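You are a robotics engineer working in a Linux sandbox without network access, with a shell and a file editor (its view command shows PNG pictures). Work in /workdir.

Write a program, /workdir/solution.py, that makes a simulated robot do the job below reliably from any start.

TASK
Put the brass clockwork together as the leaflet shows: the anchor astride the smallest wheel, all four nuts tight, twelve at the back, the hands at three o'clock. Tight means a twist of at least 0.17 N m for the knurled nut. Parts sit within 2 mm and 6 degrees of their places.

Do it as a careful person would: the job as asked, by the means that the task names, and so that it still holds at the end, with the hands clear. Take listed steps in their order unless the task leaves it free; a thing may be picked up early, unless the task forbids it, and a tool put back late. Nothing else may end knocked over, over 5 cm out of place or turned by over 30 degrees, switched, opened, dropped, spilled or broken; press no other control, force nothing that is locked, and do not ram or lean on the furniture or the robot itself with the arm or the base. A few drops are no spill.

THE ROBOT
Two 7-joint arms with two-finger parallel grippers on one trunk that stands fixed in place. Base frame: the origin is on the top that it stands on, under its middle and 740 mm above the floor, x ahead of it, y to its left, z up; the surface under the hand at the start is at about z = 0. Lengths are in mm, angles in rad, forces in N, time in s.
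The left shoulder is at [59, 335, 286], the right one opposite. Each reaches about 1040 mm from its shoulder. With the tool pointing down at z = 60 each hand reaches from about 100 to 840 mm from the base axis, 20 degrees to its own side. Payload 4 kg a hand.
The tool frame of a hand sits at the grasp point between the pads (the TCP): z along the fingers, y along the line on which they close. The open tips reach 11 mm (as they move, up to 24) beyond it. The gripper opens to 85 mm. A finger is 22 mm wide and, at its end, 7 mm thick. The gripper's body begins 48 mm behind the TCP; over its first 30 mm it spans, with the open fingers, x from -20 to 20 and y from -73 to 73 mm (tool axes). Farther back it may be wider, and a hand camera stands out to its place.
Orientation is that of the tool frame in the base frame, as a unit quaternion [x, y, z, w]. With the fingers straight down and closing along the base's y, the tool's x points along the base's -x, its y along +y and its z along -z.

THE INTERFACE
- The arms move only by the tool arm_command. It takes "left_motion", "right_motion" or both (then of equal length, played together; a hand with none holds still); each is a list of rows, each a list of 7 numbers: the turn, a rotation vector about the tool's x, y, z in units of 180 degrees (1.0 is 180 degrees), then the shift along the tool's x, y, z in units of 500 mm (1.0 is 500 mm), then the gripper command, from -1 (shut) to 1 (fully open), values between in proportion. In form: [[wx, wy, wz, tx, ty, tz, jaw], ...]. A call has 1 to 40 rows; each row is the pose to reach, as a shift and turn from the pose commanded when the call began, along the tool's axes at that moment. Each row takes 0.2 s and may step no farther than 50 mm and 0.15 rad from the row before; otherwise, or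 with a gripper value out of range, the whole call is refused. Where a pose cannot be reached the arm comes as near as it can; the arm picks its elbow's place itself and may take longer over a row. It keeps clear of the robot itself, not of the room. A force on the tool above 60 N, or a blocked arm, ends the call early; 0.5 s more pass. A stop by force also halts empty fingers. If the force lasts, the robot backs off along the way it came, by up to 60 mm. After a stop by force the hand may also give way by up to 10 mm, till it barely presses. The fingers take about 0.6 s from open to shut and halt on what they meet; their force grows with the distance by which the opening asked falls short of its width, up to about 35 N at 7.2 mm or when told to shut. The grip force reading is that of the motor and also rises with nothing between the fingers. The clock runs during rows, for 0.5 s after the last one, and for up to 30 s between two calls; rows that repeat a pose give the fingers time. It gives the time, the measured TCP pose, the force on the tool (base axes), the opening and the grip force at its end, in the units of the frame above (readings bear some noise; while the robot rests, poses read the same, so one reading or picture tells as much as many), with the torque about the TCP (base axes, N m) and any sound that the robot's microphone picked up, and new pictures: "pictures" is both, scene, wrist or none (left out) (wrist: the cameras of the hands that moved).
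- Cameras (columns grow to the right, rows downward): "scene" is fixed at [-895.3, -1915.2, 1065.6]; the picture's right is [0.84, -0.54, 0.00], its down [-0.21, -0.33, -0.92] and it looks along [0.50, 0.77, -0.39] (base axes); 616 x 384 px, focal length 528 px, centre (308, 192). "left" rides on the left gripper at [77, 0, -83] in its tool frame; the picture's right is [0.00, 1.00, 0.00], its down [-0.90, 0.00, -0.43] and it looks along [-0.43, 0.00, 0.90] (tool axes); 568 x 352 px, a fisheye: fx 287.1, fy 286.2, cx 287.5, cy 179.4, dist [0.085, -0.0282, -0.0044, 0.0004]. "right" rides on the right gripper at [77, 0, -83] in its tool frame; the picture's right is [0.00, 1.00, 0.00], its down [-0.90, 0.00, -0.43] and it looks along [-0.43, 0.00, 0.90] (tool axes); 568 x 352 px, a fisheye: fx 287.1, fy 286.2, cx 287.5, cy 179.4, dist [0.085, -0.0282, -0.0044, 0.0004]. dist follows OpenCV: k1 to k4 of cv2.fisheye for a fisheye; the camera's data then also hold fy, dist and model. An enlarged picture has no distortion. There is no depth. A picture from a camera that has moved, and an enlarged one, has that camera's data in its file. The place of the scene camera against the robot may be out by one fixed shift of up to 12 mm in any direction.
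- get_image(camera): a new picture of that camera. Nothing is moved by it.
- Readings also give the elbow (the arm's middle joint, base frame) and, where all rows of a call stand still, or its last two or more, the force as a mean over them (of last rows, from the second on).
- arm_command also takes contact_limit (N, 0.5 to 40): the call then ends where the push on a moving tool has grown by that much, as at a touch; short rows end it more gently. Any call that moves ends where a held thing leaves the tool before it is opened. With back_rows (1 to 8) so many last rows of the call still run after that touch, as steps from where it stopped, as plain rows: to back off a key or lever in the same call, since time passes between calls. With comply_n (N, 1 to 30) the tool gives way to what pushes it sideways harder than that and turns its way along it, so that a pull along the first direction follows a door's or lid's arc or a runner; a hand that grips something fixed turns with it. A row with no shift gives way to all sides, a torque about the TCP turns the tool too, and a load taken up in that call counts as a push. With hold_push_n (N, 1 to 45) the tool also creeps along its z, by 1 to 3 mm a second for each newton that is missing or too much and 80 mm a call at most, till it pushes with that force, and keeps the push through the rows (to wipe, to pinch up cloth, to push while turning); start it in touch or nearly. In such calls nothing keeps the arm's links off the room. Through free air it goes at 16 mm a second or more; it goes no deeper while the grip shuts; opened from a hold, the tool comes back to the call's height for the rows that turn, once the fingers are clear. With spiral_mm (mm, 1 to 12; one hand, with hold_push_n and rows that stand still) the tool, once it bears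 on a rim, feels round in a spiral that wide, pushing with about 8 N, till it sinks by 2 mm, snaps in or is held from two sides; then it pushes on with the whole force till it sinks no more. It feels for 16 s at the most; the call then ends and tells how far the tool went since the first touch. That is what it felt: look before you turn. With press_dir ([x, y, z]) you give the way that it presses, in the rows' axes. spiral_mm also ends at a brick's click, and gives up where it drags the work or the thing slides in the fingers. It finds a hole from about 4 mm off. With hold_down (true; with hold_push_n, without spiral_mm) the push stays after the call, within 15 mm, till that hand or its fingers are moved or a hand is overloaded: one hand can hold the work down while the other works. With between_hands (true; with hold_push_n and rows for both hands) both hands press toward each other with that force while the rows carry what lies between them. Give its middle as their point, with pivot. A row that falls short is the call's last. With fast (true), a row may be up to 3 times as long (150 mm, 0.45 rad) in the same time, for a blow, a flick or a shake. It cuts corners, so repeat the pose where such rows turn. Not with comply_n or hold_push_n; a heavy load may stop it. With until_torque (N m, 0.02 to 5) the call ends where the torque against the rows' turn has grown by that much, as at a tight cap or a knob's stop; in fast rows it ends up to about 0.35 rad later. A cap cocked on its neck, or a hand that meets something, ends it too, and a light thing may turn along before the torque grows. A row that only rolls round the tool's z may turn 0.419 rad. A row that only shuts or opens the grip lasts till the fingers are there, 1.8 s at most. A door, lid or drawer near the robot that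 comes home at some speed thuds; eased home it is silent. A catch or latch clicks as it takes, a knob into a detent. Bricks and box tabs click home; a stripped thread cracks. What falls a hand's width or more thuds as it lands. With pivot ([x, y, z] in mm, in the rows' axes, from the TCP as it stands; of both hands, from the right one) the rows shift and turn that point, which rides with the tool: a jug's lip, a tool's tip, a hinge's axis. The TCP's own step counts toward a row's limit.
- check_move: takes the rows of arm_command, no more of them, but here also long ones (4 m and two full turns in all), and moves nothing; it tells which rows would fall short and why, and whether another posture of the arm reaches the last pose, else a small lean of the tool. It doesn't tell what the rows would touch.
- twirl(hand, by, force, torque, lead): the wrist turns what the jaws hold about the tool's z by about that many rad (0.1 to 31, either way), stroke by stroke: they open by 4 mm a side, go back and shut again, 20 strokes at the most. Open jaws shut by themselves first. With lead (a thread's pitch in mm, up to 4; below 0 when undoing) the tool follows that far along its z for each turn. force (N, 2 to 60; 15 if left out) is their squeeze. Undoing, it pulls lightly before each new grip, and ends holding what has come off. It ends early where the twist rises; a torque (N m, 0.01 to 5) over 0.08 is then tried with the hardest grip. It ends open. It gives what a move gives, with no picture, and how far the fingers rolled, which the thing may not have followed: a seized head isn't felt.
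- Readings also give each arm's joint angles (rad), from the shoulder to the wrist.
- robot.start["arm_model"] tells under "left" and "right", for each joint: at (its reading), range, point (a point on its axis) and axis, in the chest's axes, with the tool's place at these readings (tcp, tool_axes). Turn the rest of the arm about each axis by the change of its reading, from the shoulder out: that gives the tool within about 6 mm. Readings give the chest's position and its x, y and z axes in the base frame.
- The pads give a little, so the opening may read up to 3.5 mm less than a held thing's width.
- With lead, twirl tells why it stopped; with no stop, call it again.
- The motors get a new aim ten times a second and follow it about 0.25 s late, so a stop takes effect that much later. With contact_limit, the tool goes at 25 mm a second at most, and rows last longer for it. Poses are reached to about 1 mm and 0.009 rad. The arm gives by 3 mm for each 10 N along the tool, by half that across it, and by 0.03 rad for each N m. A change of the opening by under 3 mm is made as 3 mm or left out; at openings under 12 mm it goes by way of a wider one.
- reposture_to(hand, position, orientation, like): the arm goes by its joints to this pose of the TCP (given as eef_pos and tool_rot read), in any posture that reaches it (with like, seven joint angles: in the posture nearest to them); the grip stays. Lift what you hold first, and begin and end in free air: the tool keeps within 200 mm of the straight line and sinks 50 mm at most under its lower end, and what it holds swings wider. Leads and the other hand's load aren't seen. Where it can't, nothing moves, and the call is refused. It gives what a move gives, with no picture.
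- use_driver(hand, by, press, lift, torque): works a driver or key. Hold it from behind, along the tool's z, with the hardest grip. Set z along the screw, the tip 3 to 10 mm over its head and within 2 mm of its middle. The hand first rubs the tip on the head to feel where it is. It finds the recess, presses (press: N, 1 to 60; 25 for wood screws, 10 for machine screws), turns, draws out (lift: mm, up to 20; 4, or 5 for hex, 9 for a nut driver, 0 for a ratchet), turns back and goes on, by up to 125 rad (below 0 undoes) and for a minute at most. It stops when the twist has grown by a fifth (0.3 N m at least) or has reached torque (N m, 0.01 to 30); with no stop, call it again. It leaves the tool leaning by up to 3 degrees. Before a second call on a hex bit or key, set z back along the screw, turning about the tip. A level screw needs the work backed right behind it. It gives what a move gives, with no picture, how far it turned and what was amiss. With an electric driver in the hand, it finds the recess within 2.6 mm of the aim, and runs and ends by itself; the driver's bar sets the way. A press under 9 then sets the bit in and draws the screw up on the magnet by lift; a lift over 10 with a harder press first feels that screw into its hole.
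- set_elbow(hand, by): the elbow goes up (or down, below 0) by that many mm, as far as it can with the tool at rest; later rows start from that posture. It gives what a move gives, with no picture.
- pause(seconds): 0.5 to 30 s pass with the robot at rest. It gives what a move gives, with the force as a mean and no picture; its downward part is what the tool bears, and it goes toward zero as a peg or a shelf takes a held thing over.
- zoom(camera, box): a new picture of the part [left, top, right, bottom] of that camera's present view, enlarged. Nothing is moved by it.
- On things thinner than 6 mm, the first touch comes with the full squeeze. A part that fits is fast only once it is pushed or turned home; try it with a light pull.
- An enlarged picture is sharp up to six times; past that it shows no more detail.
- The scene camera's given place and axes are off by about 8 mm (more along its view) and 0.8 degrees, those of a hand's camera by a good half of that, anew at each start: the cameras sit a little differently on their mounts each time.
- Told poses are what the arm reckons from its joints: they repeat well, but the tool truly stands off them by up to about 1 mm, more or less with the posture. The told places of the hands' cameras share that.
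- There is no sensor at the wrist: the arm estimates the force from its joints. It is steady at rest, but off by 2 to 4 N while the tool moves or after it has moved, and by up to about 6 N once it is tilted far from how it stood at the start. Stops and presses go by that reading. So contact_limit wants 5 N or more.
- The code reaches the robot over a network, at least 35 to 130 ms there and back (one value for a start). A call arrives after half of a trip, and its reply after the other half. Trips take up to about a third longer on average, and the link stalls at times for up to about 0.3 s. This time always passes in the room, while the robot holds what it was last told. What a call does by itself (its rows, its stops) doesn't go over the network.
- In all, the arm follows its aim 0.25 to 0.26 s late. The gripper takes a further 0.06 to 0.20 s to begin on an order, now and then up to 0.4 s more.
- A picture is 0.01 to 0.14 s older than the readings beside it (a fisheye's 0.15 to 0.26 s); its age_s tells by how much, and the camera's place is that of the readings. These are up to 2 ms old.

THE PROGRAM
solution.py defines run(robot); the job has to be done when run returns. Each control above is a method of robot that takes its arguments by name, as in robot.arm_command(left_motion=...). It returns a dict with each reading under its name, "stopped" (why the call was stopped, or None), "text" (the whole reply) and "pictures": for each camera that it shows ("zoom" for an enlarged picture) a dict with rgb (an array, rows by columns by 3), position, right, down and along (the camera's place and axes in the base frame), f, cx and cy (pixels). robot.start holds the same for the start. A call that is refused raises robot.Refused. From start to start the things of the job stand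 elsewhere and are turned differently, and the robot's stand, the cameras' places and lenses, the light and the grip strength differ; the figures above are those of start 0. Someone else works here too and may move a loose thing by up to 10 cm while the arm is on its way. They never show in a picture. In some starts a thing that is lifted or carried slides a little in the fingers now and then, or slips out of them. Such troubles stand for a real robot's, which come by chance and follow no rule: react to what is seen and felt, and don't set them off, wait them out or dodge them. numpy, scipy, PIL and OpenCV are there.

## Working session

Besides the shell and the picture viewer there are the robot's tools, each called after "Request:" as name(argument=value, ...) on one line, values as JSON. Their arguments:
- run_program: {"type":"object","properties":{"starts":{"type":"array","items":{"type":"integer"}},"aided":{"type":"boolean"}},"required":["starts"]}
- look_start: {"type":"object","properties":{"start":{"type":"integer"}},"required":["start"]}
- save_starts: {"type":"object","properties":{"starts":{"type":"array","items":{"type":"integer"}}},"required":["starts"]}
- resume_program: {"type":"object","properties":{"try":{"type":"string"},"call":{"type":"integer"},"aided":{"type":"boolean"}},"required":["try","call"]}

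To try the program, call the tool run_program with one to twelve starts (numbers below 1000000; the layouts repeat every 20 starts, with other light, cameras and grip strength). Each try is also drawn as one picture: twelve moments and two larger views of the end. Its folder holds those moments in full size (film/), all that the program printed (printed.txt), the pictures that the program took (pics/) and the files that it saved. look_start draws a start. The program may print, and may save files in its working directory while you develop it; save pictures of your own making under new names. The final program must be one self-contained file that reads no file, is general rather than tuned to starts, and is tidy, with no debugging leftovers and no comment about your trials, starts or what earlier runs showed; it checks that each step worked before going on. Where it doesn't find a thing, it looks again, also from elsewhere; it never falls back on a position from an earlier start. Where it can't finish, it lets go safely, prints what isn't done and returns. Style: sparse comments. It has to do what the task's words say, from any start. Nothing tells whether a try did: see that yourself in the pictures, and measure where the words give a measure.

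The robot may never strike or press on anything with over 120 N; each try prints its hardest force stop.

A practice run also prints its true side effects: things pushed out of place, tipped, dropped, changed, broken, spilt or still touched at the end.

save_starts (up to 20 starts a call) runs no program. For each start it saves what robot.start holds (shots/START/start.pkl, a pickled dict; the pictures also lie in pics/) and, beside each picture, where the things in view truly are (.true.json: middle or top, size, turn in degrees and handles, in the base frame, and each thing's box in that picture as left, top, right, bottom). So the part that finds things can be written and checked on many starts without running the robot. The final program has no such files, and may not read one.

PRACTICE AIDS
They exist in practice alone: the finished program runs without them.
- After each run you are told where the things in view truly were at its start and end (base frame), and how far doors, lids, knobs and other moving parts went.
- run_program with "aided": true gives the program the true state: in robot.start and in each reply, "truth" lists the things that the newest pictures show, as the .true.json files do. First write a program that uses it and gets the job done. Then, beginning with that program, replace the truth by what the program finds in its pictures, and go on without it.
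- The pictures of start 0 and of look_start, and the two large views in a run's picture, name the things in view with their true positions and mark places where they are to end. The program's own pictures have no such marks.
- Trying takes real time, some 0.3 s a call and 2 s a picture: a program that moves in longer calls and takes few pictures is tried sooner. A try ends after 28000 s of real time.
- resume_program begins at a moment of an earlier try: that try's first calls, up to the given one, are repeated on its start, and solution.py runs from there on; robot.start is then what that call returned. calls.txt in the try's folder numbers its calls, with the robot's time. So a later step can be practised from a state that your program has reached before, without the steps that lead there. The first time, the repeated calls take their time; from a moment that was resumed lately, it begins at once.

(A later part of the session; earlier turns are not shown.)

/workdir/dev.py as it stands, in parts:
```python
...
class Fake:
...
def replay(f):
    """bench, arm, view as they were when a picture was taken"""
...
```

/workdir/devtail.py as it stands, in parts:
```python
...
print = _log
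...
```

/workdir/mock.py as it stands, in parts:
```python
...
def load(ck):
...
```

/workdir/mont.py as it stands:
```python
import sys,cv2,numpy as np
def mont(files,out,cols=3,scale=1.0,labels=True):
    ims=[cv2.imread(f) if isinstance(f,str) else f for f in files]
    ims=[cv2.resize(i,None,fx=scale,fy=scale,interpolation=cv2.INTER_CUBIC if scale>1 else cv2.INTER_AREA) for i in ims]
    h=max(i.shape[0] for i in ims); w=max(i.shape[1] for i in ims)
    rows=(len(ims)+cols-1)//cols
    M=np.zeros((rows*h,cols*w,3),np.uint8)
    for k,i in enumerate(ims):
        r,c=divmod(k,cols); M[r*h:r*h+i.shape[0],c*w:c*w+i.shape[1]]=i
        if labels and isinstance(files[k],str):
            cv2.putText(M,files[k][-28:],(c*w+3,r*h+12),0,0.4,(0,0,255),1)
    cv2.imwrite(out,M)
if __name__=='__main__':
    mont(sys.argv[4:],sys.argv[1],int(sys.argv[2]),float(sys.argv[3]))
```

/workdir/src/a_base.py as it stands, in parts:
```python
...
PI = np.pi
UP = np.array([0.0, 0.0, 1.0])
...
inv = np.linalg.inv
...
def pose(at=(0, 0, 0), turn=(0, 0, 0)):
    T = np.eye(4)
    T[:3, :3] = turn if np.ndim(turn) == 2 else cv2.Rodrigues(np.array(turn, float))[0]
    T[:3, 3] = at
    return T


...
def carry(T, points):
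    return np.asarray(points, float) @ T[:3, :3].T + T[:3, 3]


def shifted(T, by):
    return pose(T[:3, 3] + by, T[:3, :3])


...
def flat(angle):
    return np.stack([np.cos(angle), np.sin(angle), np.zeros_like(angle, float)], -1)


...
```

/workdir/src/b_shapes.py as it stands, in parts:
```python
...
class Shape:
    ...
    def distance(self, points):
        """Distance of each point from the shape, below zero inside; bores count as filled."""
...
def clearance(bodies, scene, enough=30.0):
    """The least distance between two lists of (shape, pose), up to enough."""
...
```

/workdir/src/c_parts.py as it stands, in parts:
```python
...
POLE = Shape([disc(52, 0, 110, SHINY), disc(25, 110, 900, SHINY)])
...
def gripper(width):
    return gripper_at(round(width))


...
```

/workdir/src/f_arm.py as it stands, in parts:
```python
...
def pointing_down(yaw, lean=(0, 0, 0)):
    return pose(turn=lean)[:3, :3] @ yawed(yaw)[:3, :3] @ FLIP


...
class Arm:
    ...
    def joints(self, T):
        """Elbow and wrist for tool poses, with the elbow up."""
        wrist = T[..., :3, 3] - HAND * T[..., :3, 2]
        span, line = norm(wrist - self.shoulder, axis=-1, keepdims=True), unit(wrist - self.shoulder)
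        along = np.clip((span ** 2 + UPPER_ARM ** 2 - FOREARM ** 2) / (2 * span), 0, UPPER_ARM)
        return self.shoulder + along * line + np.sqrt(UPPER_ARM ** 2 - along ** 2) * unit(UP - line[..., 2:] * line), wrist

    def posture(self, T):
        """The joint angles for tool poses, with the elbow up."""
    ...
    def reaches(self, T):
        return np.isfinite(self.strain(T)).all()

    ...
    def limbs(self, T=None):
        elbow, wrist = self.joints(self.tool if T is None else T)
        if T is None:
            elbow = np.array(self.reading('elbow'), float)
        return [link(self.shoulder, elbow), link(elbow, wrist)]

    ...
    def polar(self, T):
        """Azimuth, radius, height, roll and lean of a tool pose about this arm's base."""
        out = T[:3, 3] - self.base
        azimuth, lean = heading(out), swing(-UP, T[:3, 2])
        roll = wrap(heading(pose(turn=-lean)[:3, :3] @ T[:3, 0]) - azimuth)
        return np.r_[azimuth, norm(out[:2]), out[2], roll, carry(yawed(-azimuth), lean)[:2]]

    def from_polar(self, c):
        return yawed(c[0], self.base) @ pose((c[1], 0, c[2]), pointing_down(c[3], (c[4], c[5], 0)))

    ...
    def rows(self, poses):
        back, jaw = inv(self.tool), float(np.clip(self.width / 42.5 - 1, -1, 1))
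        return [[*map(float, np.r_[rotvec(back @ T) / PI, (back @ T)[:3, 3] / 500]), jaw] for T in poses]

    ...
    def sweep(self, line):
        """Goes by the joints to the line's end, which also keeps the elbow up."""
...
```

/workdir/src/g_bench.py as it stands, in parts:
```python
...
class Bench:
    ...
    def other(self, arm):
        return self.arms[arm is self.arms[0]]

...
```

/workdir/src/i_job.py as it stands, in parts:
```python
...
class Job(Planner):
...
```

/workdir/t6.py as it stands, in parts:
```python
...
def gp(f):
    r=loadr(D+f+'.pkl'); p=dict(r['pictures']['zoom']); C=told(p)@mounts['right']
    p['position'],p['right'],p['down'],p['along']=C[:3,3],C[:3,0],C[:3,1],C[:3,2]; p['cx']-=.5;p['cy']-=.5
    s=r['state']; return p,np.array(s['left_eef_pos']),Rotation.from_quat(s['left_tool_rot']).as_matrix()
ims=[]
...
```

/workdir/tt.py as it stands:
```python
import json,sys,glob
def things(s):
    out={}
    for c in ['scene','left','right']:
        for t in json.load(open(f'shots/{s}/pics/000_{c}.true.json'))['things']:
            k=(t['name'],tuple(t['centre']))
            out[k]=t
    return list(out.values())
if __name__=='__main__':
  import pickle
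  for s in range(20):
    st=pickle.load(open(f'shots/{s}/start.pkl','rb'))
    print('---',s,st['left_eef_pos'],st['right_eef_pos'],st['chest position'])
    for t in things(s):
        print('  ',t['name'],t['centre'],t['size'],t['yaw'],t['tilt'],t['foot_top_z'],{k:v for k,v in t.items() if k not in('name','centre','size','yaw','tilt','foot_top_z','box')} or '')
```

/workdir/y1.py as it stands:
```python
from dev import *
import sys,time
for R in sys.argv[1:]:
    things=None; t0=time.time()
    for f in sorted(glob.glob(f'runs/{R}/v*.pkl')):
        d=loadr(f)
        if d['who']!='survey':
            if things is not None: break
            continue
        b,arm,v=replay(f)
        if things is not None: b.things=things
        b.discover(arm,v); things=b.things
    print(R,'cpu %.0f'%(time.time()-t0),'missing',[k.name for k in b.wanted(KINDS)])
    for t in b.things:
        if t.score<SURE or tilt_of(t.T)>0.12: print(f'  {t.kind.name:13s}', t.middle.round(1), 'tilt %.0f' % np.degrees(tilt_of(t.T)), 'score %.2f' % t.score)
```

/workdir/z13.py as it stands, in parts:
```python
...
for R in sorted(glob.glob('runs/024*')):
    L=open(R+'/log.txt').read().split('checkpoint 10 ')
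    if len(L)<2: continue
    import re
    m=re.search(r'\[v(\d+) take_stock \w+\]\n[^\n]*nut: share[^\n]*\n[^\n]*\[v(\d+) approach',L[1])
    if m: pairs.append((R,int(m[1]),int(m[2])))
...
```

```bash
cd /workdir; cat > q1.py <<'E'
from dev import *
import re
for s in (87,75,63):
    R=f'runs/024_start{s}'; L=open(R+'/log.txt').read().split('\n'); last=None
    for l in L:
        m=re.search(r'\[v(\d+)',l)
        if m: last=int(m[1])
        if 'fell short |' in l:
            b,_,v=replay(f'{R}/v{last:03d}.pkl'); arm=b.arms['!! right' in l]
            g=lambda k: np.array(re.search(k+r' \[([^\]]*)\]',l)[1].replace(',',' ').split(),float)
            oth=b.other(arm)
            if arm.side=='right':
                b.readings['left_eef_pos']=g('left_eef_pos:'); b.readings['left_tool_rot']=g('left_tool_rot:')
            for k in ('got','to'):
                T=arm.from_polar(g(k)); h=[(gripper(25),T)]; lm=arm.limbs(T)
                wr=arm.joints(T)[1]
                print(s,k,T[:3,3].round(),'wrist',wr.round(),'hand-col %.0f hand-pole %.0f limbs-pole %.0f limbs-col %.0f hand-otherlimbs %.0f limbs-otherlimbs %.0f'%(
                  clearance(h,[oth.column],200),clearance(h,[(POLE,np.eye(4))],200),clearance(lm,[(POLE,np.eye(4))],200),clearance(lm,[oth.column],200),clearance(h,oth.limbs(oth.tool),200),clearance(lm,oth.limbs(oth.tool),200)), oth.polar(oth.tool)[:3].round(1))
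E
python q1.py; python - <<'E'
import pickle
d=pickle.load(open('/workdir/shots/0/start.pkl','rb')); print(d['arm_model']['left'])
E
```

```text
87 got [120. 259. 114.] wrist [223. 291. 404.] hand-col 25 hand-pole 193 limbs-pole 67 limbs-col 84 hand-otherlimbs 28 limbs-otherlimbs 61 [  1.5 190.6 319.8]
87 to [120. 259. 166.] wrist [226. 291. 455.] hand-col 26 hand-pole 200 limbs-pole 68 limbs-col 118 hand-otherlimbs 24 limbs-otherlimbs 61 [  1.5 190.6 319.8]
87 got [120. 259. 114.] wrist [226. 291. 403.] hand-col 26 hand-pole 194 limbs-pole 69 limbs-col 86 hand-otherlimbs 28 limbs-otherlimbs 75 [  1.2 189.4 319.9]
87 to [120. 259. 161.] wrist [223. 291. 451.] hand-col 25 hand-pole 200 limbs-pole 67 limbs-col 112 hand-otherlimbs 25 limbs-otherlimbs 74 [  1.2 189.4 319.9]
87 got [120. 259. 114.] wrist [226. 291. 403.] hand-col 26 hand-pole 194 limbs-pole 69 limbs-col 86 hand-otherlimbs 28 limbs-otherlimbs 75 [  1.2 189.5 319.9]
87 to [120. 259. 158.] wrist [226. 291. 447.] hand-col 26 hand-pole 200 limbs-pole 68 limbs-col 111 hand-otherlimbs 27 limbs-otherlimbs 77 [  1.2 189.5 319.9]
87 got [126. 260. 112.] wrist [233. 294. 400.] hand-col 30 hand-pole 197 limbs-pole 71 limbs-col 91 hand-otherlimbs 33 limbs-otherlimbs 80 [  1.2 190.2 318.4]
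87 to [126. 260. 166.] wrist [233. 294. 455.] hand-col 30 hand-pole 200 limbs-pole 71 limbs-col 123 hand-otherlimbs 31 limbs-otherlimbs 81 [  1.2 190.2 318.4]
87 got [126. 260. 113.] wrist [233. 294. 401.] hand-col 30 hand-pole 197 limbs-pole 71 limbs-col 92 hand-otherlimbs 34 limbs-otherlimbs 69 [  1.5 189.2 320.9]
87 to [126. 260. 155.] wrist [233. 294. 443.] hand-col 30 hand-pole 200 limbs-pole 71 limbs-col 115 hand-otherlimbs 30 limbs-otherlimbs 67 [  1.5 189.2 320.9]
87 got [120. 260. 111.] wrist [229. 291. 399.] hand-col 27 hand-pole 193 limbs-pole 70 limbs-col 88 hand-otherlimbs 29 limbs-otherlimbs 77 [  1.2 190.  320.3]
87 to [120. 259. 169.] wrist [229. 291. 457.] hand-col 27 hand-pole 200 limbs-pole 70 limbs-col 121 hand-otherlimbs 28 limbs-otherlimbs 79 [  1.2 190.  320.3]
87 got [120. 259. 111.] wrist [229. 291. 399.] hand-col 27 hand-pole 193 limbs-pole 70 limbs-col 87 hand-otherlimbs 29 limbs-otherlimbs 77 [  1.2 190.  320.3]
87 to [120. 260. 171.] wrist [229. 291. 459.] hand-col 27 hand-pole 200 limbs-pole 70 limbs-col 122 hand-otherlimbs 27 limbs-otherlimbs 79 [  1.2 190.  320.3]
87 got [113. 251. 100.] wrist [231. 291. 383.] hand-col 27 hand-pole 182 limbs-pole 71 limbs-col 84 hand-otherlimbs 35 limbs-otherlimbs 46 [  0.6 480.5 321.5]
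87 to [126. 266.  73.] wrist [262. 332. 344.] hand-col 26 hand-pole 200 limbs-pole 81 limbs-col 95 hand-otherlimbs 56 limbs-otherlimbs 68 [  0.6 480.5 321.5]
87 got [113. 251. 112.] wrist [231. 292. 395.] hand-col 27 hand-pole 186 limbs-pole 71 limbs-col 88 hand-otherlimbs 30 limbs-otherlimbs 79 [  1.2 189.9 319.9]
87 to [113. 251. 162.] wrist [231. 291. 445.] hand-col 27 hand-pole 196 limbs-pole 71 limbs-col 115 hand-otherlimbs 28 limbs-otherlimbs 81 [  1.2 189.9 319.9]
87 got [119. 256.  90.] wrist [226. 291. 378.] hand-col 27 hand-pole 183 limbs-pole 69 limbs-col 77 hand-otherlimbs 32 limbs-otherlimbs 69 [  1.4 190.1 319.6]
87 to [120. 261.  70.] wrist [230. 298. 357.] hand-col 25 hand-pole 184 limbs-pole 69 limbs-col 75 hand-otherlimbs 36 limbs-otherlimbs 71 [  1.4 190.1 319.6]
87 got [119. 256. 111.] wrist [226. 291. 400.] hand-col 27 hand-pole 190 limbs-pole 69 limbs-col 85 hand-otherlimbs 29 limbs-otherlimbs 75 [  1.2 190.  320.1]
87 to [119. 256. 162.] wrist [226. 291. 450.] hand-col 27 hand-pole 200 limbs-pole 68 limbs-col 114 hand-otherlimbs 27 limbs-otherlimbs 77 [  1.2 190.  320.1]
87 got [119. 256. 111.] wrist [226. 291. 400.] hand-col 27 hand-pole 190 limbs-pole 69 limbs-col 85 hand-otherlimbs 28 limbs-otherlimbs 80 [  1.  189.8 320.1]
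87 to [119. 256. 169.] wrist [226. 291. 458.] hand-col 27 hand-pole 200 limbs-pole 68 limbs-col 119 hand-otherlimbs 27 limbs-otherlimbs 84 [  1.  189.8 320.1]
87 got [119. 256. 111.] wrist [226. 291. 400.] hand-col 27 hand-pole 190 limbs-pole 69 limbs-col 85 hand-otherlimbs 30 limbs-otherlimbs 52 [  0.9 480.  319.8]
87 to [119. 256. 164.] wrist [226. 291. 452.] hand-col 27 hand-pole 200 limbs-pole 68 limbs-col 115 hand-otherlimbs 26 limbs-otherlimbs 45 [  0.9 480.  319.8]
87 got [119. 256.  92.] wrist [223. 294. 381.] hand-col 26 hand-pole 184 limbs-pole 67 limbs-col 75 hand-otherlimbs 36 limbs-otherlimbs 37 [  2.2 190.1 319.6]
87 to [127. 268.  74.] wrist [257. 340. 345.] hand-col 25 hand-pole 200 limbs-pole 77 limbs-col 89 hand-otherlimbs 50 limbs-otherlimbs 61 [  2.2 190.1 319.6]
87 got [119. 256. 110.] wrist [223. 294. 399.] hand-col 26 hand-pole 190 limbs-pole 67 limbs-col 82 hand-otherlimbs 27 limbs-otherlimbs 72 [  1.2 189.9 319.8]
87 to [119. 256. 160.] wrist [223. 294. 449.] hand-col 26 hand-pole 200 limbs-pole 67 limbs-col 111 hand-otherlimbs 25 limbs-otherlimbs 73 [  1.2 189.9 319.8]
87 got [120. 260.  99.] wrist [229. 294. 386.] hand-col 26 hand-pole 189 limbs-pole 70 limbs-col 83 hand-otherlimbs 29 limbs-otherlimbs 76 [  1.2 190.2 320.2]
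87 to [120. 260. 168.] wrist [229. 294. 455.] hand-col 26 hand-pole 200 limbs-pole 70 limbs-col 120 hand-otherlimbs 27 limbs-otherlimbs 78 [  1.2 190.2 320.2]
87 got [120. 260. 111.] wrist [229. 295. 399.] hand-col 26 hand-pole 194 limbs-pole 70 limbs-col 87 hand-otherlimbs 27 limbs-otherlimbs 82 [  1.  189.7 320.4]
87 to [120. 260. 222.] wrist [229. 294. 509.] hand-col 26 hand-pole 200 limbs-pole 69 limbs-col 163 hand-otherlimbs 27 limbs-otherlimbs 91 [  1.  189.7 320.4]
87 got [120. 260. 111.] wrist [229. 295. 398.] hand-col 26 hand-pole 194 limbs-pole 70 limbs-col 87 hand-otherlimbs 27 limbs-otherlimbs 73 [  1.  310.  320.1]
87 to [120. 260. 234.] wrist [229. 295. 521.] hand-col 26 hand-pole 200 limbs-pole 69 limbs-col 173 hand-otherlimbs 26 limbs-otherlimbs 72 [  1.  310.  320.1]
75 got [157. 266. 133.] wrist [192. 313. 437.] hand-col 24 hand-pole 200 limbs-pole 51 limbs-col 80 hand-otherlimbs 25 limbs-otherlimbs 24 [  1.2 480.3 320. ]
75 to [153. 280. 122.] wrist [195. 336. 423.] hand-col 18 hand-pole 200 limbs-pole 50 limbs-col 73 hand-otherlimbs 20 limbs-otherlimbs 23 [  1.2 480.3 320. ]
75 got [157. 266. 133.] wrist [192. 313. 437.] hand-col 24 hand-pole 200 limbs-pole 51 limbs-col 80 hand-otherlimbs 24 limbs-otherlimbs 27 [  1.5 189.  321.3]
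75 to [153. 280. 122.] wrist [195. 336. 423.] hand-col 18 hand-pole 200 limbs-pole 50 limbs-col 73 hand-otherlimbs 19 limbs-otherlimbs 27 [  1.5 189.  321.3]
63 got [ 160. -331.   82.] wrist [ 206. -324.  388.] hand-col 26 hand-pole 200 limbs-pole 56 limbs-col 60 hand-otherlimbs 33 limbs-otherlimbs 38 [ -1.2 479.8 320.2]
63 to [ 164. -356.   57.] wrist [ 210. -346.  363.] hand-col 30 hand-pole 200 limbs-pole 57 limbs-col 51 hand-otherlimbs 39 limbs-otherlimbs 38 [ -1.2 479.8 320.2]
63 got [ 158. -318.   95.] wrist [ 206. -304.  401.] hand-col 26 hand-pole 200 limbs-pole 58 limbs-col 66 hand-otherlimbs 30 limbs-otherlimbs 27 [ -0.9 480.7 320.1]
63 to [ 164. -356.   57.] wrist [ 209. -343.  363.] hand-col 30 hand-pole 200 limbs-pole 57 limbs-col 51 hand-otherlimbs 28 limbs-otherlimbs 26 [ -0.9 480.7 320.1]
63 got [ 153. -326.  138.] wrist [ 216. -268.  435.] hand-col 28 hand-pole 200 limbs-pole 67 limbs-col 96 hand-otherlimbs 28 limbs-otherlimbs 81 [ -1.5 480.2 320.1]
63 to [ 151. -313.  168.] wrist [ 219. -230.  458.] hand-col 26 hand-pole 200 limbs-pole 73 limbs-col 122 hand-otherlimbs 34 limbs-otherlimbs 110 [ -1.5 480.2 320.1]
63 got [ 161. -336.   98.] wrist [ 200. -345.  404.] hand-col 24 hand-pole 200 limbs-pole 52 limbs-col 63 hand-otherlimbs 26 limbs-otherlimbs 41 [ -1.5 480.2 319.5]
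63 to [ 185. -178.  369.] wrist [ 185. -178.  679.] hand-col 113 hand-pole 184 limbs-pole 63 limbs-col 200 hand-otherlimbs 114 limbs-otherlimbs 200 [ -1.5 480.2 319.5]
63 got [ 160. -330.   84.] wrist [ 202. -320.  390.] hand-col 24 hand-pole 200 limbs-pole 55 limbs-col 58 hand-otherlimbs 25 limbs-otherlimbs 42 [ -1.2 310.5 320.4]
63 to [ 157. -357.   57.] wrist [ 203. -348.  363.] hand-col 24 hand-pole 200 limbs-pole 54 limbs-col 45 hand-otherlimbs 30 limbs-otherlimbs 36 [ -1.2 310.5 320.4]
63 got [ 160. -329.  131.] wrist [ 202. -320.  437.] hand-col 24 hand-pole 200 limbs-pole 55 limbs-col 87 hand-otherlimbs 24 limbs-otherlimbs 42 [ -1.2 310.5 320.4]
63 to [ 160. -330.  157.] wrist [ 202. -320.  463.] hand-col 24 hand-pole 200 limbs-pole 55 limbs-col 108 hand-otherlimbs 24 limbs-otherlimbs 41 [ -1.2 310.5 320.4]
{'at': [-0.09564, 0.32585, -0.66357, 1.68023, 0.21258, 1.20882, 2.52287], 'range': [[-3.05433, 3.05433], [-2.19911, 2.19911], [-3.05433, 3.05433], [0.03491, 2.53073], [-3.05433, 3.05433], [-2.04204, 2.04204], [-3.05433, 3.05433]], 'point': [[60.0, 330.0, -128.3], [59.5, 335.4, 0.0], [125.9, 348.1, 199.3], [189.7, 349.2, 399.9], [345.4, 230.9, 327.3], [426.0, 173.4, 289.8], [425.9, 173.2, 122.4]], 'axis': [[0.0, 0.0, -1.0], [-0.0955, 0.9954, 0.0], [0.3187, 0.0306, 0.9474], [0.5056, 0.8399, -0.1972], [0.7621, -0.5419, -0.3542], [0.5795, 0.815, 0.0001], [-0.0001, 0.0002, -1.0]], 'slides': [False, False, False, False, False, False, False], 'tcp': [425.9, 173.3, -19.7], 'tool_axes': [[-1.0, -0.0007, 0.0001], [-0.0007, 1.0, 0.0002], [-0.0001, 0.0002, -1.0]]}
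```

View /workdir/runs/024_start87/film.png

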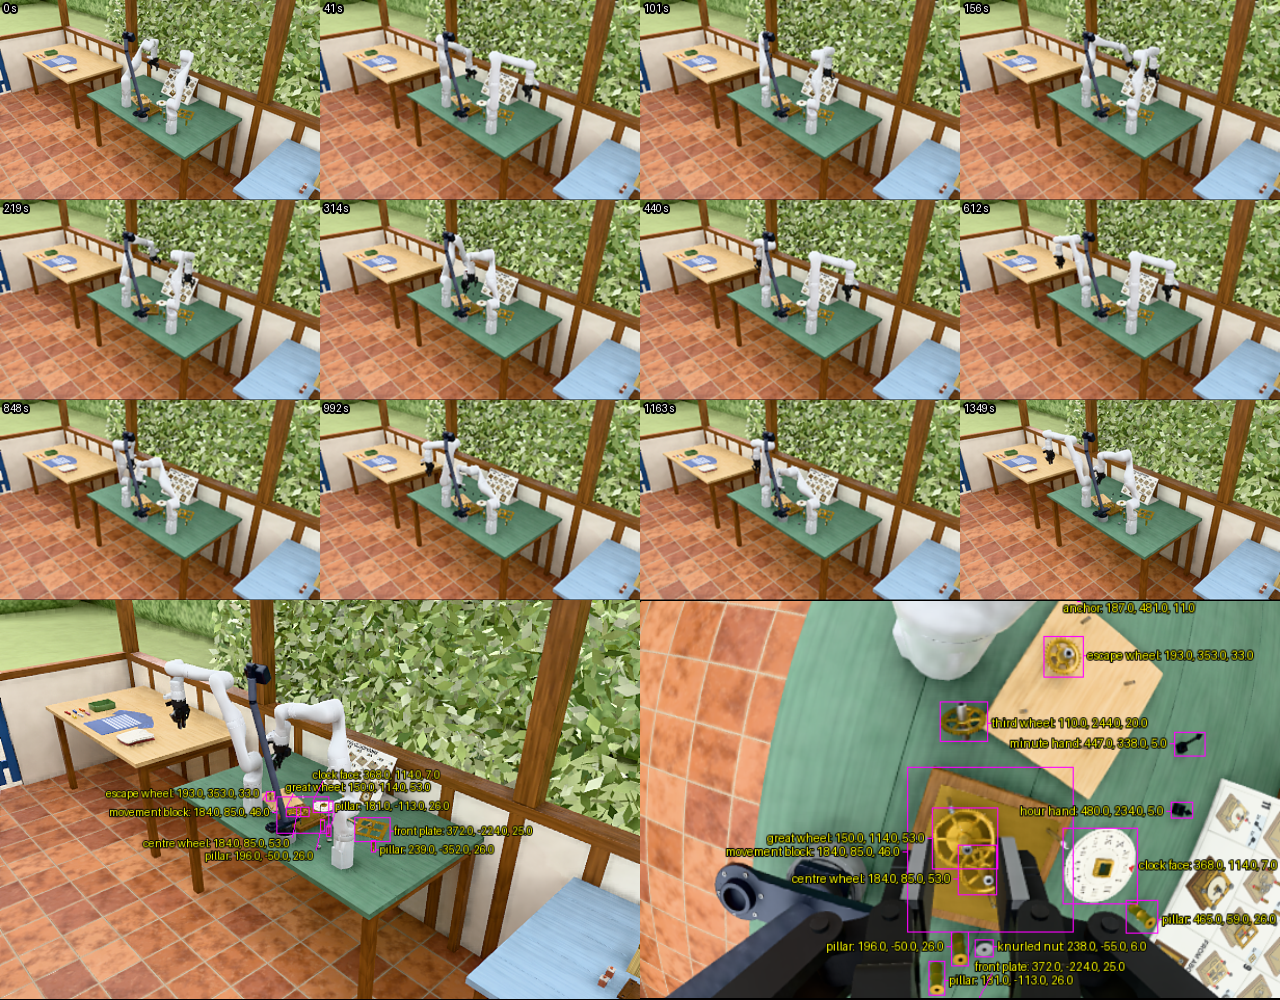

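```bash
cd /workdir; grep -E "third wheel  |turn:|block  " runs/024_start87/log.txt | head; python - <<'E'
import tt
for t in tt.things(7): print(t['name'],t['centre'],t['yaw'],t['tilt'])
E
ls runs/024_start87 | grep -v -E '^v[0-9]'; cat runs/024_start87/printed.txt; python y1.py 2>&1 | head -3; cat w2.py | head -40; sed -n 80,140p mock.py; cat mk_all
```

```text
 173.8   257   block         [165.2  85.8  45.5] yaw -178 tilt 0 score 1.00
 173.8   257   third wheel   [148.  246.7  33.4] yaw 22 tilt 1 score 0.73
 178.2   278 turn: right pins 4 lift 8 [0. 0.] [0.   0.   0.   0.   0.   0.76]
 209.1   317 turn: left pins 4 lift 8 [-7.5  12.99] [-7.5  12.99  0.    0.    0.    0.38]
 256.4   359 turn: left pins 4 lift 22 [ 25.98 -15.  ] [ 25.98 -15.     0.     0.     0.     0.39]
movement block [165.0, 87.0, 46.0] -178.0 0
great wheel [289.0, 307.0, 33.0] -60.0 0
centre wheel [312.0, 518.0, 25.0] 116.0 0
third wheel [149.0, 249.0, 33.0] 142.0 0
escape wheel [193.0, 353.0, 33.0] -104.0 0
anchor [187.0, 481.0, 11.0] 28.0 90
pillar [180.0, -113.0, 26.0] 126.0 0
pillar [196.0, -50.0, 26.0] 168.0 0
pillar [238.0, -352.0, 26.0] -136.0 0
pillar [465.0, 58.0, 26.0] 165.0 0
front plate [372.0, -224.0, 25.0] -64.0 4
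clock face [368.0, 113.0, 7.0] -80.0 0
hour hand [480.0, 234.0, 5.0] -87.0 0
minute hand [447.0, 338.0, 5.0] -47.0 0
knurled nut [307.0, 13.0, 6.0] -83.0 0
knurled nut [238.0, -55.0, 6.0] -105.0 0
calls.txt
ck_0.pkl
ck_1.pkl
ck_2.pkl
ck_S.pkl
film
film.png
log.txt
pics
printed.txt
solution.py
GAVE UP third wheel too many setbacks
from dev import *
def last(R): return sorted(glob.glob(f'runs/{R}/v*.pkl'))[-1]
def plan_map(b,extra=(),name='v/map.png',s=0.7):
    im=np.full((int(1000*s),int(1500*s),3),255,np.uint8)
    px=lambda p:(int((750-p[1])*s),int((900-p[0])*s))
    if b.outline is not None: cv2.polylines(im,[np.array([px(p) for p in b.outline[:,0]])],True,(0,160,0),1)
    for bodies,col in ((b.bodies(),(0,120,200)),(b.fixed(),(100,100,100)),(extra,(255,0,0))):
        for sh,T in bodies:
            for p in carry(T,sh.skin): cv2.circle(im,px(p),0,col,-1)
    for t in b.things: cv2.putText(im,t.kind.name[:6],px(t.middle),0,0.4,(0,0,0),1)
    cv2.imwrite(name,im); return im
if __name__=='__main__':
    ims=[]
    for s in (42,46,47,49,51,52,54,55,56):
        b,arm,v=replay(last(f'020_start{s}'))
        im=plan_map(b,[x for a in b.arms for x in a.hand()],s=0.42); cv2.putText(im,str(s),(5,20),0,0.7,(0,0,255),2); ims.append(im)
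    mont(ims,'v/a.png',3)
    b.outline=d['outline']; b.wall=[(LEAFLET,d['wall']@LEAFLET_LEAN),(WALL,d['wall'])]
    for a in b.arms: put(a,a.tool)
    return b
def play(ck,rate=0,seed=0):
    b=load(ck); b.rate=rate; b.rnd=np.random.default_rng(seed); LOG.clear(); t0=time.time(); end='done'; step=None
    try:
        with contextlib.suppress(Setback): b.persist(b.face_leaflet,attempts=2)
        for n,step in enumerate(b.steps):
            quiet('==',n); b.persist(b.assemble,step,attempts=8)
            if step.kind is NUT: step.screwed=30; b.persist(b.tighten,step,attempts=2)
            step.done=True
    except Setback as e: end='FAILED '+step.kind.name
    except Exception: end=traceback.format_exc()
    b.stand_down()
    return b,end,time.time()-t0
if __name__=='__main__':
    rate=float(os.environ.get('RATE',0)); seed=int(os.environ.get('SEED',0))
    for ck in sys.argv[1:]:
        b,end,t=play(ck,rate,seed)
        print('##',ck,end,'cpu %.0f sim %.0f'%(t,b.readings['time']),'relays',sum('last False' in l for l in LOG),flush=True)
        last=None; n=''
        for l in LOG:
            if l.startswith('=='): n=l
            if os.environ.get('V') or (l.startswith(('Setback','!!','View','tipped')) and 'slip' not in l and l!=last): print('   ',n if 'n' in dir() else '',l[:130])
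            if l.startswith(('Setback','View')): last=l
#!/bin/bash
# mock on all checkpoints in cks/, two at a time
ls -d ${@:-cks/*}| sed 's#$#/ck_S.pkl#' | xargs -P2 -n1 sh -c 'timeout 280 python mock.py $0 > /tmp/m_$(basename $(dirname $0)).txt 2>&1 || echo "## $0 TIMEOUT" > /tmp/m_$(basename $(dirname $0)).txt'
for d in $(ls -d ${@:-cks/*}); do grep -v ' turn: ' /tmp/m_$(basename $d).txt | cut -c1-130 | uniq | head -${N:-7}; done
```

```bash
cd /workdir; sed -n '/checkpoint S/,/checkpoint 0/p' runs/024_start87/log.txt | cut -c1-170; cat w1.py
```

```text
 173.8   257 == checkpoint S after call 67
 178.2   261    [v029 sight_block right]
 178.2   262 block: share 0.90 moved [-0.12  0.01  0.14  0.34  0.97 -0.57]
 178.2   264    [v030 face_leaflet right]
 178.2   278 turn: right pins 4 lift 8 [0. 0.] [0.   0.   0.   0.   0.   0.76]
 188.8   285    [v031 sight_block right]
 188.8   286 block: share 0.87 moved [-0.29  0.01  0.93 -2.35  1.64  0.83]
 196.3   291 gripped 61.2 40.9 [-1.7, 3.8, -1.0] [ 0.33 -1.41  0.05 -0.    0.    0.  ]
 203.5   299 lowered True [  0.5    0.2  -11.3    0.     0.     0.01] [-1.0, -0.4, -12.6]
 209.1   304    [v032 sight_block right]
 209.1   305 block: share 0.90 moved [ 1.11 -1.21 -0.32 -0.89  0.82 13.11]
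 209.1   306    [v033 face_leaflet right]
 209.1   317 turn: left pins 4 lift 8 [-7.5  12.99] [-7.5  12.99  0.    0.    0.    0.38]
 226.9   328    [v034 sight_block left]
 226.9   329 block: share 0.90 moved [-0.94  2.02  0.98 -2.04  2.23  1.61]
 234.0   334 gripped 61.2 40.7 [0.0, -1.2, 1.1] [-0.56  0.16 -0.72 -0.   -0.   -0.01]
 240.5   341 lowered True [  0.1   0.3 -11.9  -0.    0.    0. ] [0.7, -1.3, -13.1]
 256.4   352    [v035 sight_block right]
 256.4   353 block: share 0.91 moved [ 1.3  -1.8   0.41 -0.5   1.48 -6.8 ]
 256.4   354    [v036 face_leaflet right]
 256.4   359 turn: left pins 4 lift 22 [ 25.98 -15.  ] [ 25.98 -15.     0.     0.     0.     0.39]
 273.2   370    [v037 sight_block left]
 273.2   370 block: share 0.89 moved [-1.35  1.96  0.41  0.15 -0.05  0.98]
 280.2   375 gripped 61.2 40.9 [-1.3, -0.8, -0.1] [-0.35  0.01 -0.27  0.01  0.   -0.  ]
 288.2   383 lowered True [ -0.8   -0.4  -21.1   -0.     0.01   0.  ] [-0.4, -0.7, -10.2]
 303.6   394    [v038 sight_block right]
 303.6   395 block: share 0.89 moved [-0.63 -2.97 -0.28  0.35  1.64 -1.14]
 303.6   396    [v039 face_leaflet right]
 303.6   399 == checkpoint 0 after call 123
from dev import *
import sys
R=sys.argv[1]; ims=[]
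for n in sys.argv[2:]:
    b,arm,v=replay(f'runs/{R}/v{int(n):03d}.pkl')
    im=cv2.resize(bgrv(v),(420,420)); cv2.putText(im,f'{n} {v.who}',(4,14),0,0.5,(0,0,255),1); ims.append(im)
mont(ims,'v/a.png',min(4,len(ims)))
```

```bash
cd /workdir; python w1.py 024_start87 30 31 33 34 36 37 39 54; sed -n '/checkpoint 0/,/checkpoint 2/p' runs/024_start87/log.txt | cut -c1-120
```

```text
 303.6   399 == checkpoint 0 after call 123
 303.6   400 plan great wheel: direct 0.9 relay inf
 310.1   405    [v040 take_stock left]
 310.1   412    [v041 take_stock left]
 310.1   412 great wheel: share 0.84 presence 0.94 tilt 0.005 moved [-0.27 -0.05 -0.1  -0.65 -1.82 -3.18]
 314.3   415    [v042 approach left]
 314.3   417 great wheel: share 0.73 presence 0.92 tilt 0.000 moved [ 0.01  0.02  0.54 -1.63 -4.79  0.56]
 314.3   417 grip: left last True lean 0.15 tool 0.15
 320.9   422 gripped 10.5 41.0 [-1.0, -0.8, -0.3] [-0.58  0.17 -0.42 -0.    0.01 -0.  ]
 332.6   435    [v043 gauge left]
 332.6   436 great wheel in hand: share 0.71 0.71 moved [-0.2   0.09  0.06  0.   -0.03  0.18]
 332.6   437    [v044 sight_seat left]
 332.6   437 block: share 0.91 moved [0.52 1.75 0.3  0.   0.   1.3 ]
 332.6   438    [v045 sight_seat left]
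 332.6   438 guide: share 0.83 moved [ 0.03  0.01  0.01 -0.    0.   -0.03]
 341.8   446 lowered True [-0.31 -0.31  1.78 -0.   -0.    0.  ] [-0.9, -1.8, -0.7]
 345.1   449    [v046 sits_right left]
 345.1   450 great wheel: share 0.73 presence 0.92 tilt 0.000 moved [-0.23 -0.5   1.33 -0.    0.    0.11]
 345.1   450 confirm [-0.23 -0.5   1.33 -0.   -0.    0.  ]
 345.1   450 == checkpoint 1 after call 145
 345.1   450 plan centre wheel: direct 0.2 relay inf
 353.2   456    [v047 take_stock left]
 353.2   457    [v048 take_stock left]
 353.2   457 centre wheel: share 0.82 presence 0.95 tilt 0.000 moved [ 0.04  0.18  2.53  6.83 13.3  -2.57]
 355.9   460    [v049 approach left]
 355.9   463 flip test 0.69 0.64
 355.9   463 centre wheel: share 0.69 presence 0.95 tilt 0.000 moved [ 0.44 -0.02  1.66 -0.    0.    0.42]
 355.9   464 grip: left last True lean 0.00 tool 0.00
 363.2   468 gripped 10.5 40.7 [-1.2, -1.1, -0.6] [-0.11  0.07 -0.33 -0.   -0.   -0.  ]
 372.7   480    [v050 gauge left]
 372.7   481 centre wheel in hand: share 0.56 0.74 moved [-0.89  0.45  1.63 -7.17 -3.27  0.5 ]
 372.7   482    [v051 sight_seat left]
 372.7   482 block: share 0.86 moved [-0.47  0.24  0.02  0.   -0.    0.12]
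 372.7   484    [v052 sight_seat left]
 372.7   484 guide: share 0.72 moved [ 0.02  0.02  0.   -0.    0.    0.  ]
 382.4   495 lowered True [-0.24 -0.27  0.83 -0.    0.   -0.  ] [-0.5, -1.5, 0.1]
 385.8   498    [v053 sits_right left]
 385.8   498 centre wheel: share 0.77 presence 0.94 tilt 0.000 moved [-0.74  0.27 -0.29 -0.   -0.   -0.66]
 385.8   498 confirm [-0.74  0.27 -0.29 -0.   -0.   -0.01]
 385.8   498 == checkpoint 2 after call 168
```

View /workdir/v/a.png

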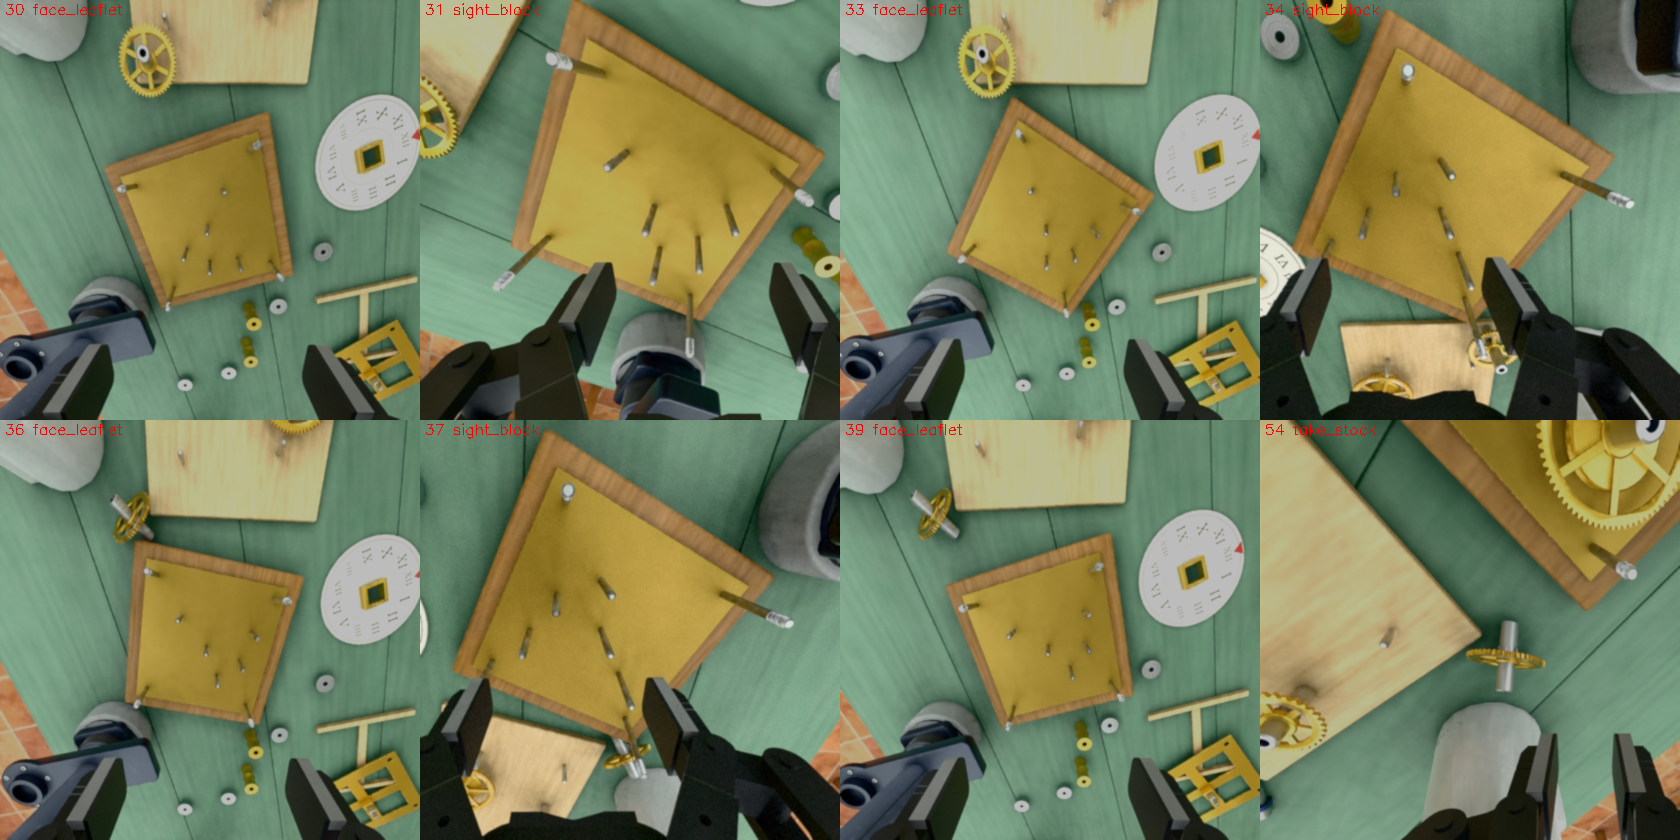

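```bash
cd /workdir; cat build.sh; cat > x_probe.py <<'E'

def run(robot):
    b = Job(robot)
    out = open('probe.txt', 'w')
    rnd = np.random.default_rng(1)
    L, R = b.arms
    R.sweep([R.from_polar([-1.2, 400, 320, 0, 0, 0])])
    L.sweep([L.from_polar([-0.3, 380, 300, 0, 0, 0])])
    res = []
    for n in range(150):
        which = n % 3
        target = [np.zeros(3), L.base, R.base][which]
        shape = [(POLE, np.eye(4)), L.column, R.column][which]
        for _ in range(300):
            az = rnd.uniform(-1.3, 1.3) if which != 2 else rnd.uniform(0, 1.6)
            z = rnd.choice([20, 60, 100, 160, 250])
            lean = rnd.normal(0, 0.2, 3) * (1, 1, 0)
            Rm = pointing_down(rnd.uniform(-PI, PI), lean)
            line = [pose(target + r * flat(az) + z * UP, Rm) for r in np.arange(300, 40, -4.)]
            cl = [clearance([(gripper(25), T)], [shape], 100) for T in line]
            k = np.flatnonzero((np.array(cl) < 62))
            if not len(k): continue
            line, cl = line[k[0]:k[0] + 20], cl[k[0]:k[0] + 20]
            keep = np.array(cl) > 0
            line = [T for T, g in zip(line, keep) if g]; cl = [c for c in cl if c > 0]
            if len(line) > 8 and L.reaches(line) and abs(L.posture(line[0])[6]) < 1.5: break
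        else: continue
        up = shifted(line[0], (300 - z) * UP)
        a, c = L.polar(L.tool), L.polar(up)
        pre = [L.from_polar(a + (c - a) * s) for s in np.linspace(0.1, 1, 10)] + [shifted(line[0], (300 - z) * s * UP) for s in (0.66, 0.33)]
        L.width = 25
        try:
            r = robot.check_move(left_motion=L.rows(pre + line))
        except robot.Refused as e:
            print(n, 'refused', e, file=out); continue
        res.append((which, line, cl, r['text'], {k: v for k, v in r.items() if k != 'pictures'}))
        print(n, which, z, np.round(cl), r['text'].replace('\n', ' | '), file=out, flush=True)
    import pickle; pickle.dump(res, open('probe.pkl', 'wb'))
E
./build.sh x_probe.py
```

```text
#!/bin/bash
# build.sh [tail files...]
cd /workdir; cat src/*.py "$@" > solution.py; python -c "import ast;ast.parse(open('solution.py').read())"
```

Request:
run_program(starts=[0])

```text
start 0: the program ran to its end; ended at 44 s after 152 calls; force stops 0; side effects: none; picture: runs/025_start0/film.png
truly, at the start (base frame, mm): movement block middle [331.0, -4.0, 46.0], turned -91.0 degrees; great wheel middle [406.0, 210.0, 33.0], turned 145.0 degrees; centre wheel middle [384.0, 341.0, 33.0], turned -122.0 degrees; third wheel middle [248.0, 155.0, 20.0], turned -113.0 degrees; escape wheel middle [285.0, 252.0, 33.0], turned 20.0 degrees; anchor middle [52.0, 236.0, 25.0], turned -143.0 degrees; pillar middle [149.0, -53.0, 26.0], turned -173.0 degrees; pillar middle [120.0, -379.0, 26.0], turned 42.0 degrees; pillar middle [249.0, -262.0, 26.0], turned 98.0 degrees; pillar middle [341.0, -153.0, 26.0], turned 146.0 degrees; front plate middle [475.0, -246.0, 27.0], turned -80.0 degrees; clock face middle [507.0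, 36.0, 7.0], turned -91.0 degrees; hour hand middle [536.0, 142.0, 5.0], turned 94.0 degrees; minute hand middle [520.0, 263.0, 5.0], turned -69.0 degrees; knurled nut middle [93.0, -26.0, 6.0], turned -23.0 degrees; knurled nut middle [90.0, -119.0, 6.0], turned 59.0 degrees
truly, at the end (base frame, mm): movement block middle [331.0, -4.0, 46.0], turned -91.0 degrees; great wheel middle [406.0, 210.0, 33.0], turned 145.0 degrees; centre wheel middle [384.0, 341.0, 33.0], turned -122.0 degrees; third wheel middle [248.0, 155.0, 20.0], turned -113.0 degrees; escape wheel middle [285.0, 252.0, 33.0], turned 20.0 degrees; anchor middle [52.0, 236.0, 25.0], turned -143.0 degrees; pillar middle [149.0, -53.0, 26.0], turned -173.0 degrees; pillar middle [120.0, -379.0, 26.0], turned 42.0 degrees; pillar middle [249.0, -262.0, 26.0], turned 98.0 degrees; pillar middle [341.0, -153.0, 26.0], turned 146.0 degrees; front plate middle [475.0, -246.0, 27.0], turned -80.0 degrees; clock face middle [507.0, 36.0, 7.0], turned -91.0 degrees; hour hand middle [536.0, 142.0, 5.0], turned 94.0 degrees; minute hand middle [520.0, 263.0, 5.0], turned -69.0 degrees; knurled nut middle [93.0, -26.0, 6.0], turned -23.0 degrees; knurled nut middle [90.0, -119.0, 6.0], turned 59.0 degrees
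```

```bash
cd /workdir; head -9 runs/025_start0/probe.txt | cut -c1-700; wc -l runs/025_start0/probe.txt
```

```text
0 0 160 [61. 57. 53. 49. 45. 41. 38. 34. 30. 26. 22. 18. 14. 10.  7.  3.] every row is in reach
1 1 160 [60. 56. 52. 48. 44. 40. 36. 32. 28. 24. 20. 16. 12.  8.  4.  0.] left hand would fall short: row 26, 27, 28 (row 26: the arm would meet the robot's body; short by 5.0 mm and 0.0 rad; no clear posture reaches the last pose from here)
2 2 20 [62. 58. 54. 50. 46. 43. 39. 35. 31. 28. 24. 20. 17. 13. 10.  6.  2.] every row is in reach
3 0 160 [60. 57. 54. 51. 49. 46. 44. 42. 40. 38. 35. 31. 27. 23. 20. 16. 12.  8.
  4.  1.] every row is in reach
4 1 160 [58. 54. 50. 46. 42. 38. 34. 30. 26. 22. 18. 14. 10.  6.  2.] left hand would fall short: row 27 (row 27: the arm would meet the robot's body; short by 4.0 mm and 0.0 rad; no clear posture reaches the last pose from here; it does with the tool turned by [-0.227, 0.454, 0.157] rad about the base axes)
5 2 60 [60. 56. 52. 48. 44. 40. 36. 32. 28. 24. 20. 16. 12.  8.  4.] every row is in reach
6 0 20 [60. 56. 52. 49. 45. 41. 37. 33. 29. 25. 21. 18. 14. 10.  6.  2.] every row is in reach
7 1 250 [59. 55. 51. 47. 43. 39. 35. 31. 28. 24. 20. 16. 12.  8.  4.] every row is in reach
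167 runs/025_start0/probe.txt
```

```bash
cd /workdir; python - <<'E'
import pickle,re,numpy as np
res=pickle.load(open('runs/025_start0/probe.pkl','rb'))
out={}
for which,line,cl,text,r in res:
    m=re.search(r'short: row (\d+)',text); z=int(line[0][2,3])
    if m:
        k=int(m[1])-13; why=re.search(r'\(row \d+: ([^;]*)',text)[1]
        out.setdefault((which,z),[]).append((round(cl[k]) if k>=0 else 'pre')  if 'body' in why else why[:25])
    else: out.setdefault((which,z),[]).append('-')
for k in sorted(out): print(k,out[k])
E
```

```text
(0, 20) ['-', '-', '-', '-', '-', '-', '-', '-', '-', '-']
(0, 60) ['-', '-', '-', '-', '-', '-', '-', '-', '-', '-']
(0, 100) ['-', '-', '-', '-', '-', '-', '-', '-', '-']
(0, 160) ['-', '-', '-', '-', '-', '-', '-', '-', '-', '-', '-']
(0, 250) ['-', '-', '-', '-', '-', '-', '-', '-', '-', '-']
(1, 20) ['-', 17, 8]
(1, 100) [19]
(1, 160) [8, 2, 6, 15, 14, 5, '-', 8, 13]
(1, 250) ['-', '-', 0, 6, '-', 1, '-', '-', '-', '-', '-', '-', '-', '-', 6, '-', '-', 2, '-', 4, '-', 3, '-', '-', '-', '-', '-', 0, '-', 5, '-', '-', 1, '-', '-', 6, '-']
(2, 20) ['-', '-', '-', '-', 2, '-', '-']
(2, 60) ['-', '-', 'the arm would meet the ot', '-', '-', 'joint 6 at its end (1 is ', 5, '-', 6, '-', '-', '-']
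(2, 100) [5, '-', 'joint 6 at its end (1 is ', '-', 13, 1, '-', 'joint 4, 6 at its end (1 ']
(2, 160) ['the arm would meet the ot', '-', 'the arm would meet the ot', 'the arm would meet the ot', 'the arm would meet the ot', 'the arm would meet the ot', 'the arm would meet the ot', 'joint 6 at its end (1 is ', 'the arm would meet the ot', 'the arm would meet the ot', '-', 'the arm would meet the ot', 10, 'the arm would meet the ot', 'the arm would meet the ot']
(2, 250) ['the arm would meet the ot', 'the arm would meet the ot', '-', 'the arm would meet the ot', '-', 'the arm would meet the ot', '-', 'the arm would meet the ot']
```

```bash
cd /workdir; cat > q2.py <<'E'
from dev import *
import re
res=pickle.load(open('runs/025_start0/probe.pkl','rb'))
b=Job(Fake(0)); L,R=b.arms; RT=R.from_polar([-1.2, 400, 320, 0, 0, 0])
for which,line,cl,text,r in res:
    m=re.search(r'short: row (\d+)',text); z=int(line[0][2,3])
    if m and which==2 and 'other' in text:
        k=int(m[1])-13
        if k<0: print('pre'); continue
        T=line[k]; h=[(gripper(25),T)]
        sh=R.shoulder
        d=gripper(25).distance(carry(inv(T),[sh,sh-60*UP,sh-120*UP]))
        print(z,k,'col %.0f limbs %.0f  limb-limb %.0f limb-col %.0f'%(cl[k],clearance(h,R.limbs(RT),200),clearance(L.limbs(T),R.limbs(RT),200),clearance(L.limbs(T),[R.column],200)),d)
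E
python q2.py
```

```text
250 14 col 4 limbs 10  limb-limb -3 limb-col 160 [ 62.53  88.41 130.82]
160 15 col 1 limbs 3  limb-limb 90 limb-col 136 [ 54.61  62.6  104.03]
60 16 col 1 limbs 0  limb-limb -12 limb-col -9 [ 64.77  87.48 110.53]
160 14 col 6 limbs 6  limb-limb 14 limb-col 84 [63.46 59.84 83.15]
160 14 col 6 limbs 2  limb-limb 64 limb-col 102 [57.82 58.85 91.4 ]
250 12 col 13 limbs 15  limb-limb 149 limb-col 192 [ 72.73  89.79 114.19]
160 13 col 7 limbs 6  limb-limb 89 limb-col 120 [ 58.95  63.04 104.47]
160 14 col 5 limbs 1  limb-limb 81 limb-col 114 [64.28 55.56 76.88]
250 13 col 7 limbs -16  limb-limb -19 limb-col 152 [ 63.45  87.17 131.51]
160 14 col 5 limbs -2  limb-limb 82 limb-col 117 [55.41 57.41 94.68]
250 11 col 16 limbs 15  limb-limb 23 limb-col 186 [ 68.22  98.06 127.81]
160 15 col 2 limbs 4  limb-limb 94 limb-col 133 [ 56.19  63.98 108.9 ]
160 14 col 5 limbs 3  limb-limb 68 limb-col 101 [59.26 55.35 76.28]
160 14 col 5 limbs 1  limb-limb 60 limb-col 100 [57.06 57.78 90.69]
160 14 col 4 limbs -1  limb-limb 63 limb-col 105 [54.53 56.11 93.58]
250 11 col 17 limbs 18  limb-limb 112 limb-col 200 [ 76.37  89.7  113.46]
160 15 col 2 limbs -3  limb-limb -19 limb-col 74 [57.14 68.29 81.99]
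```

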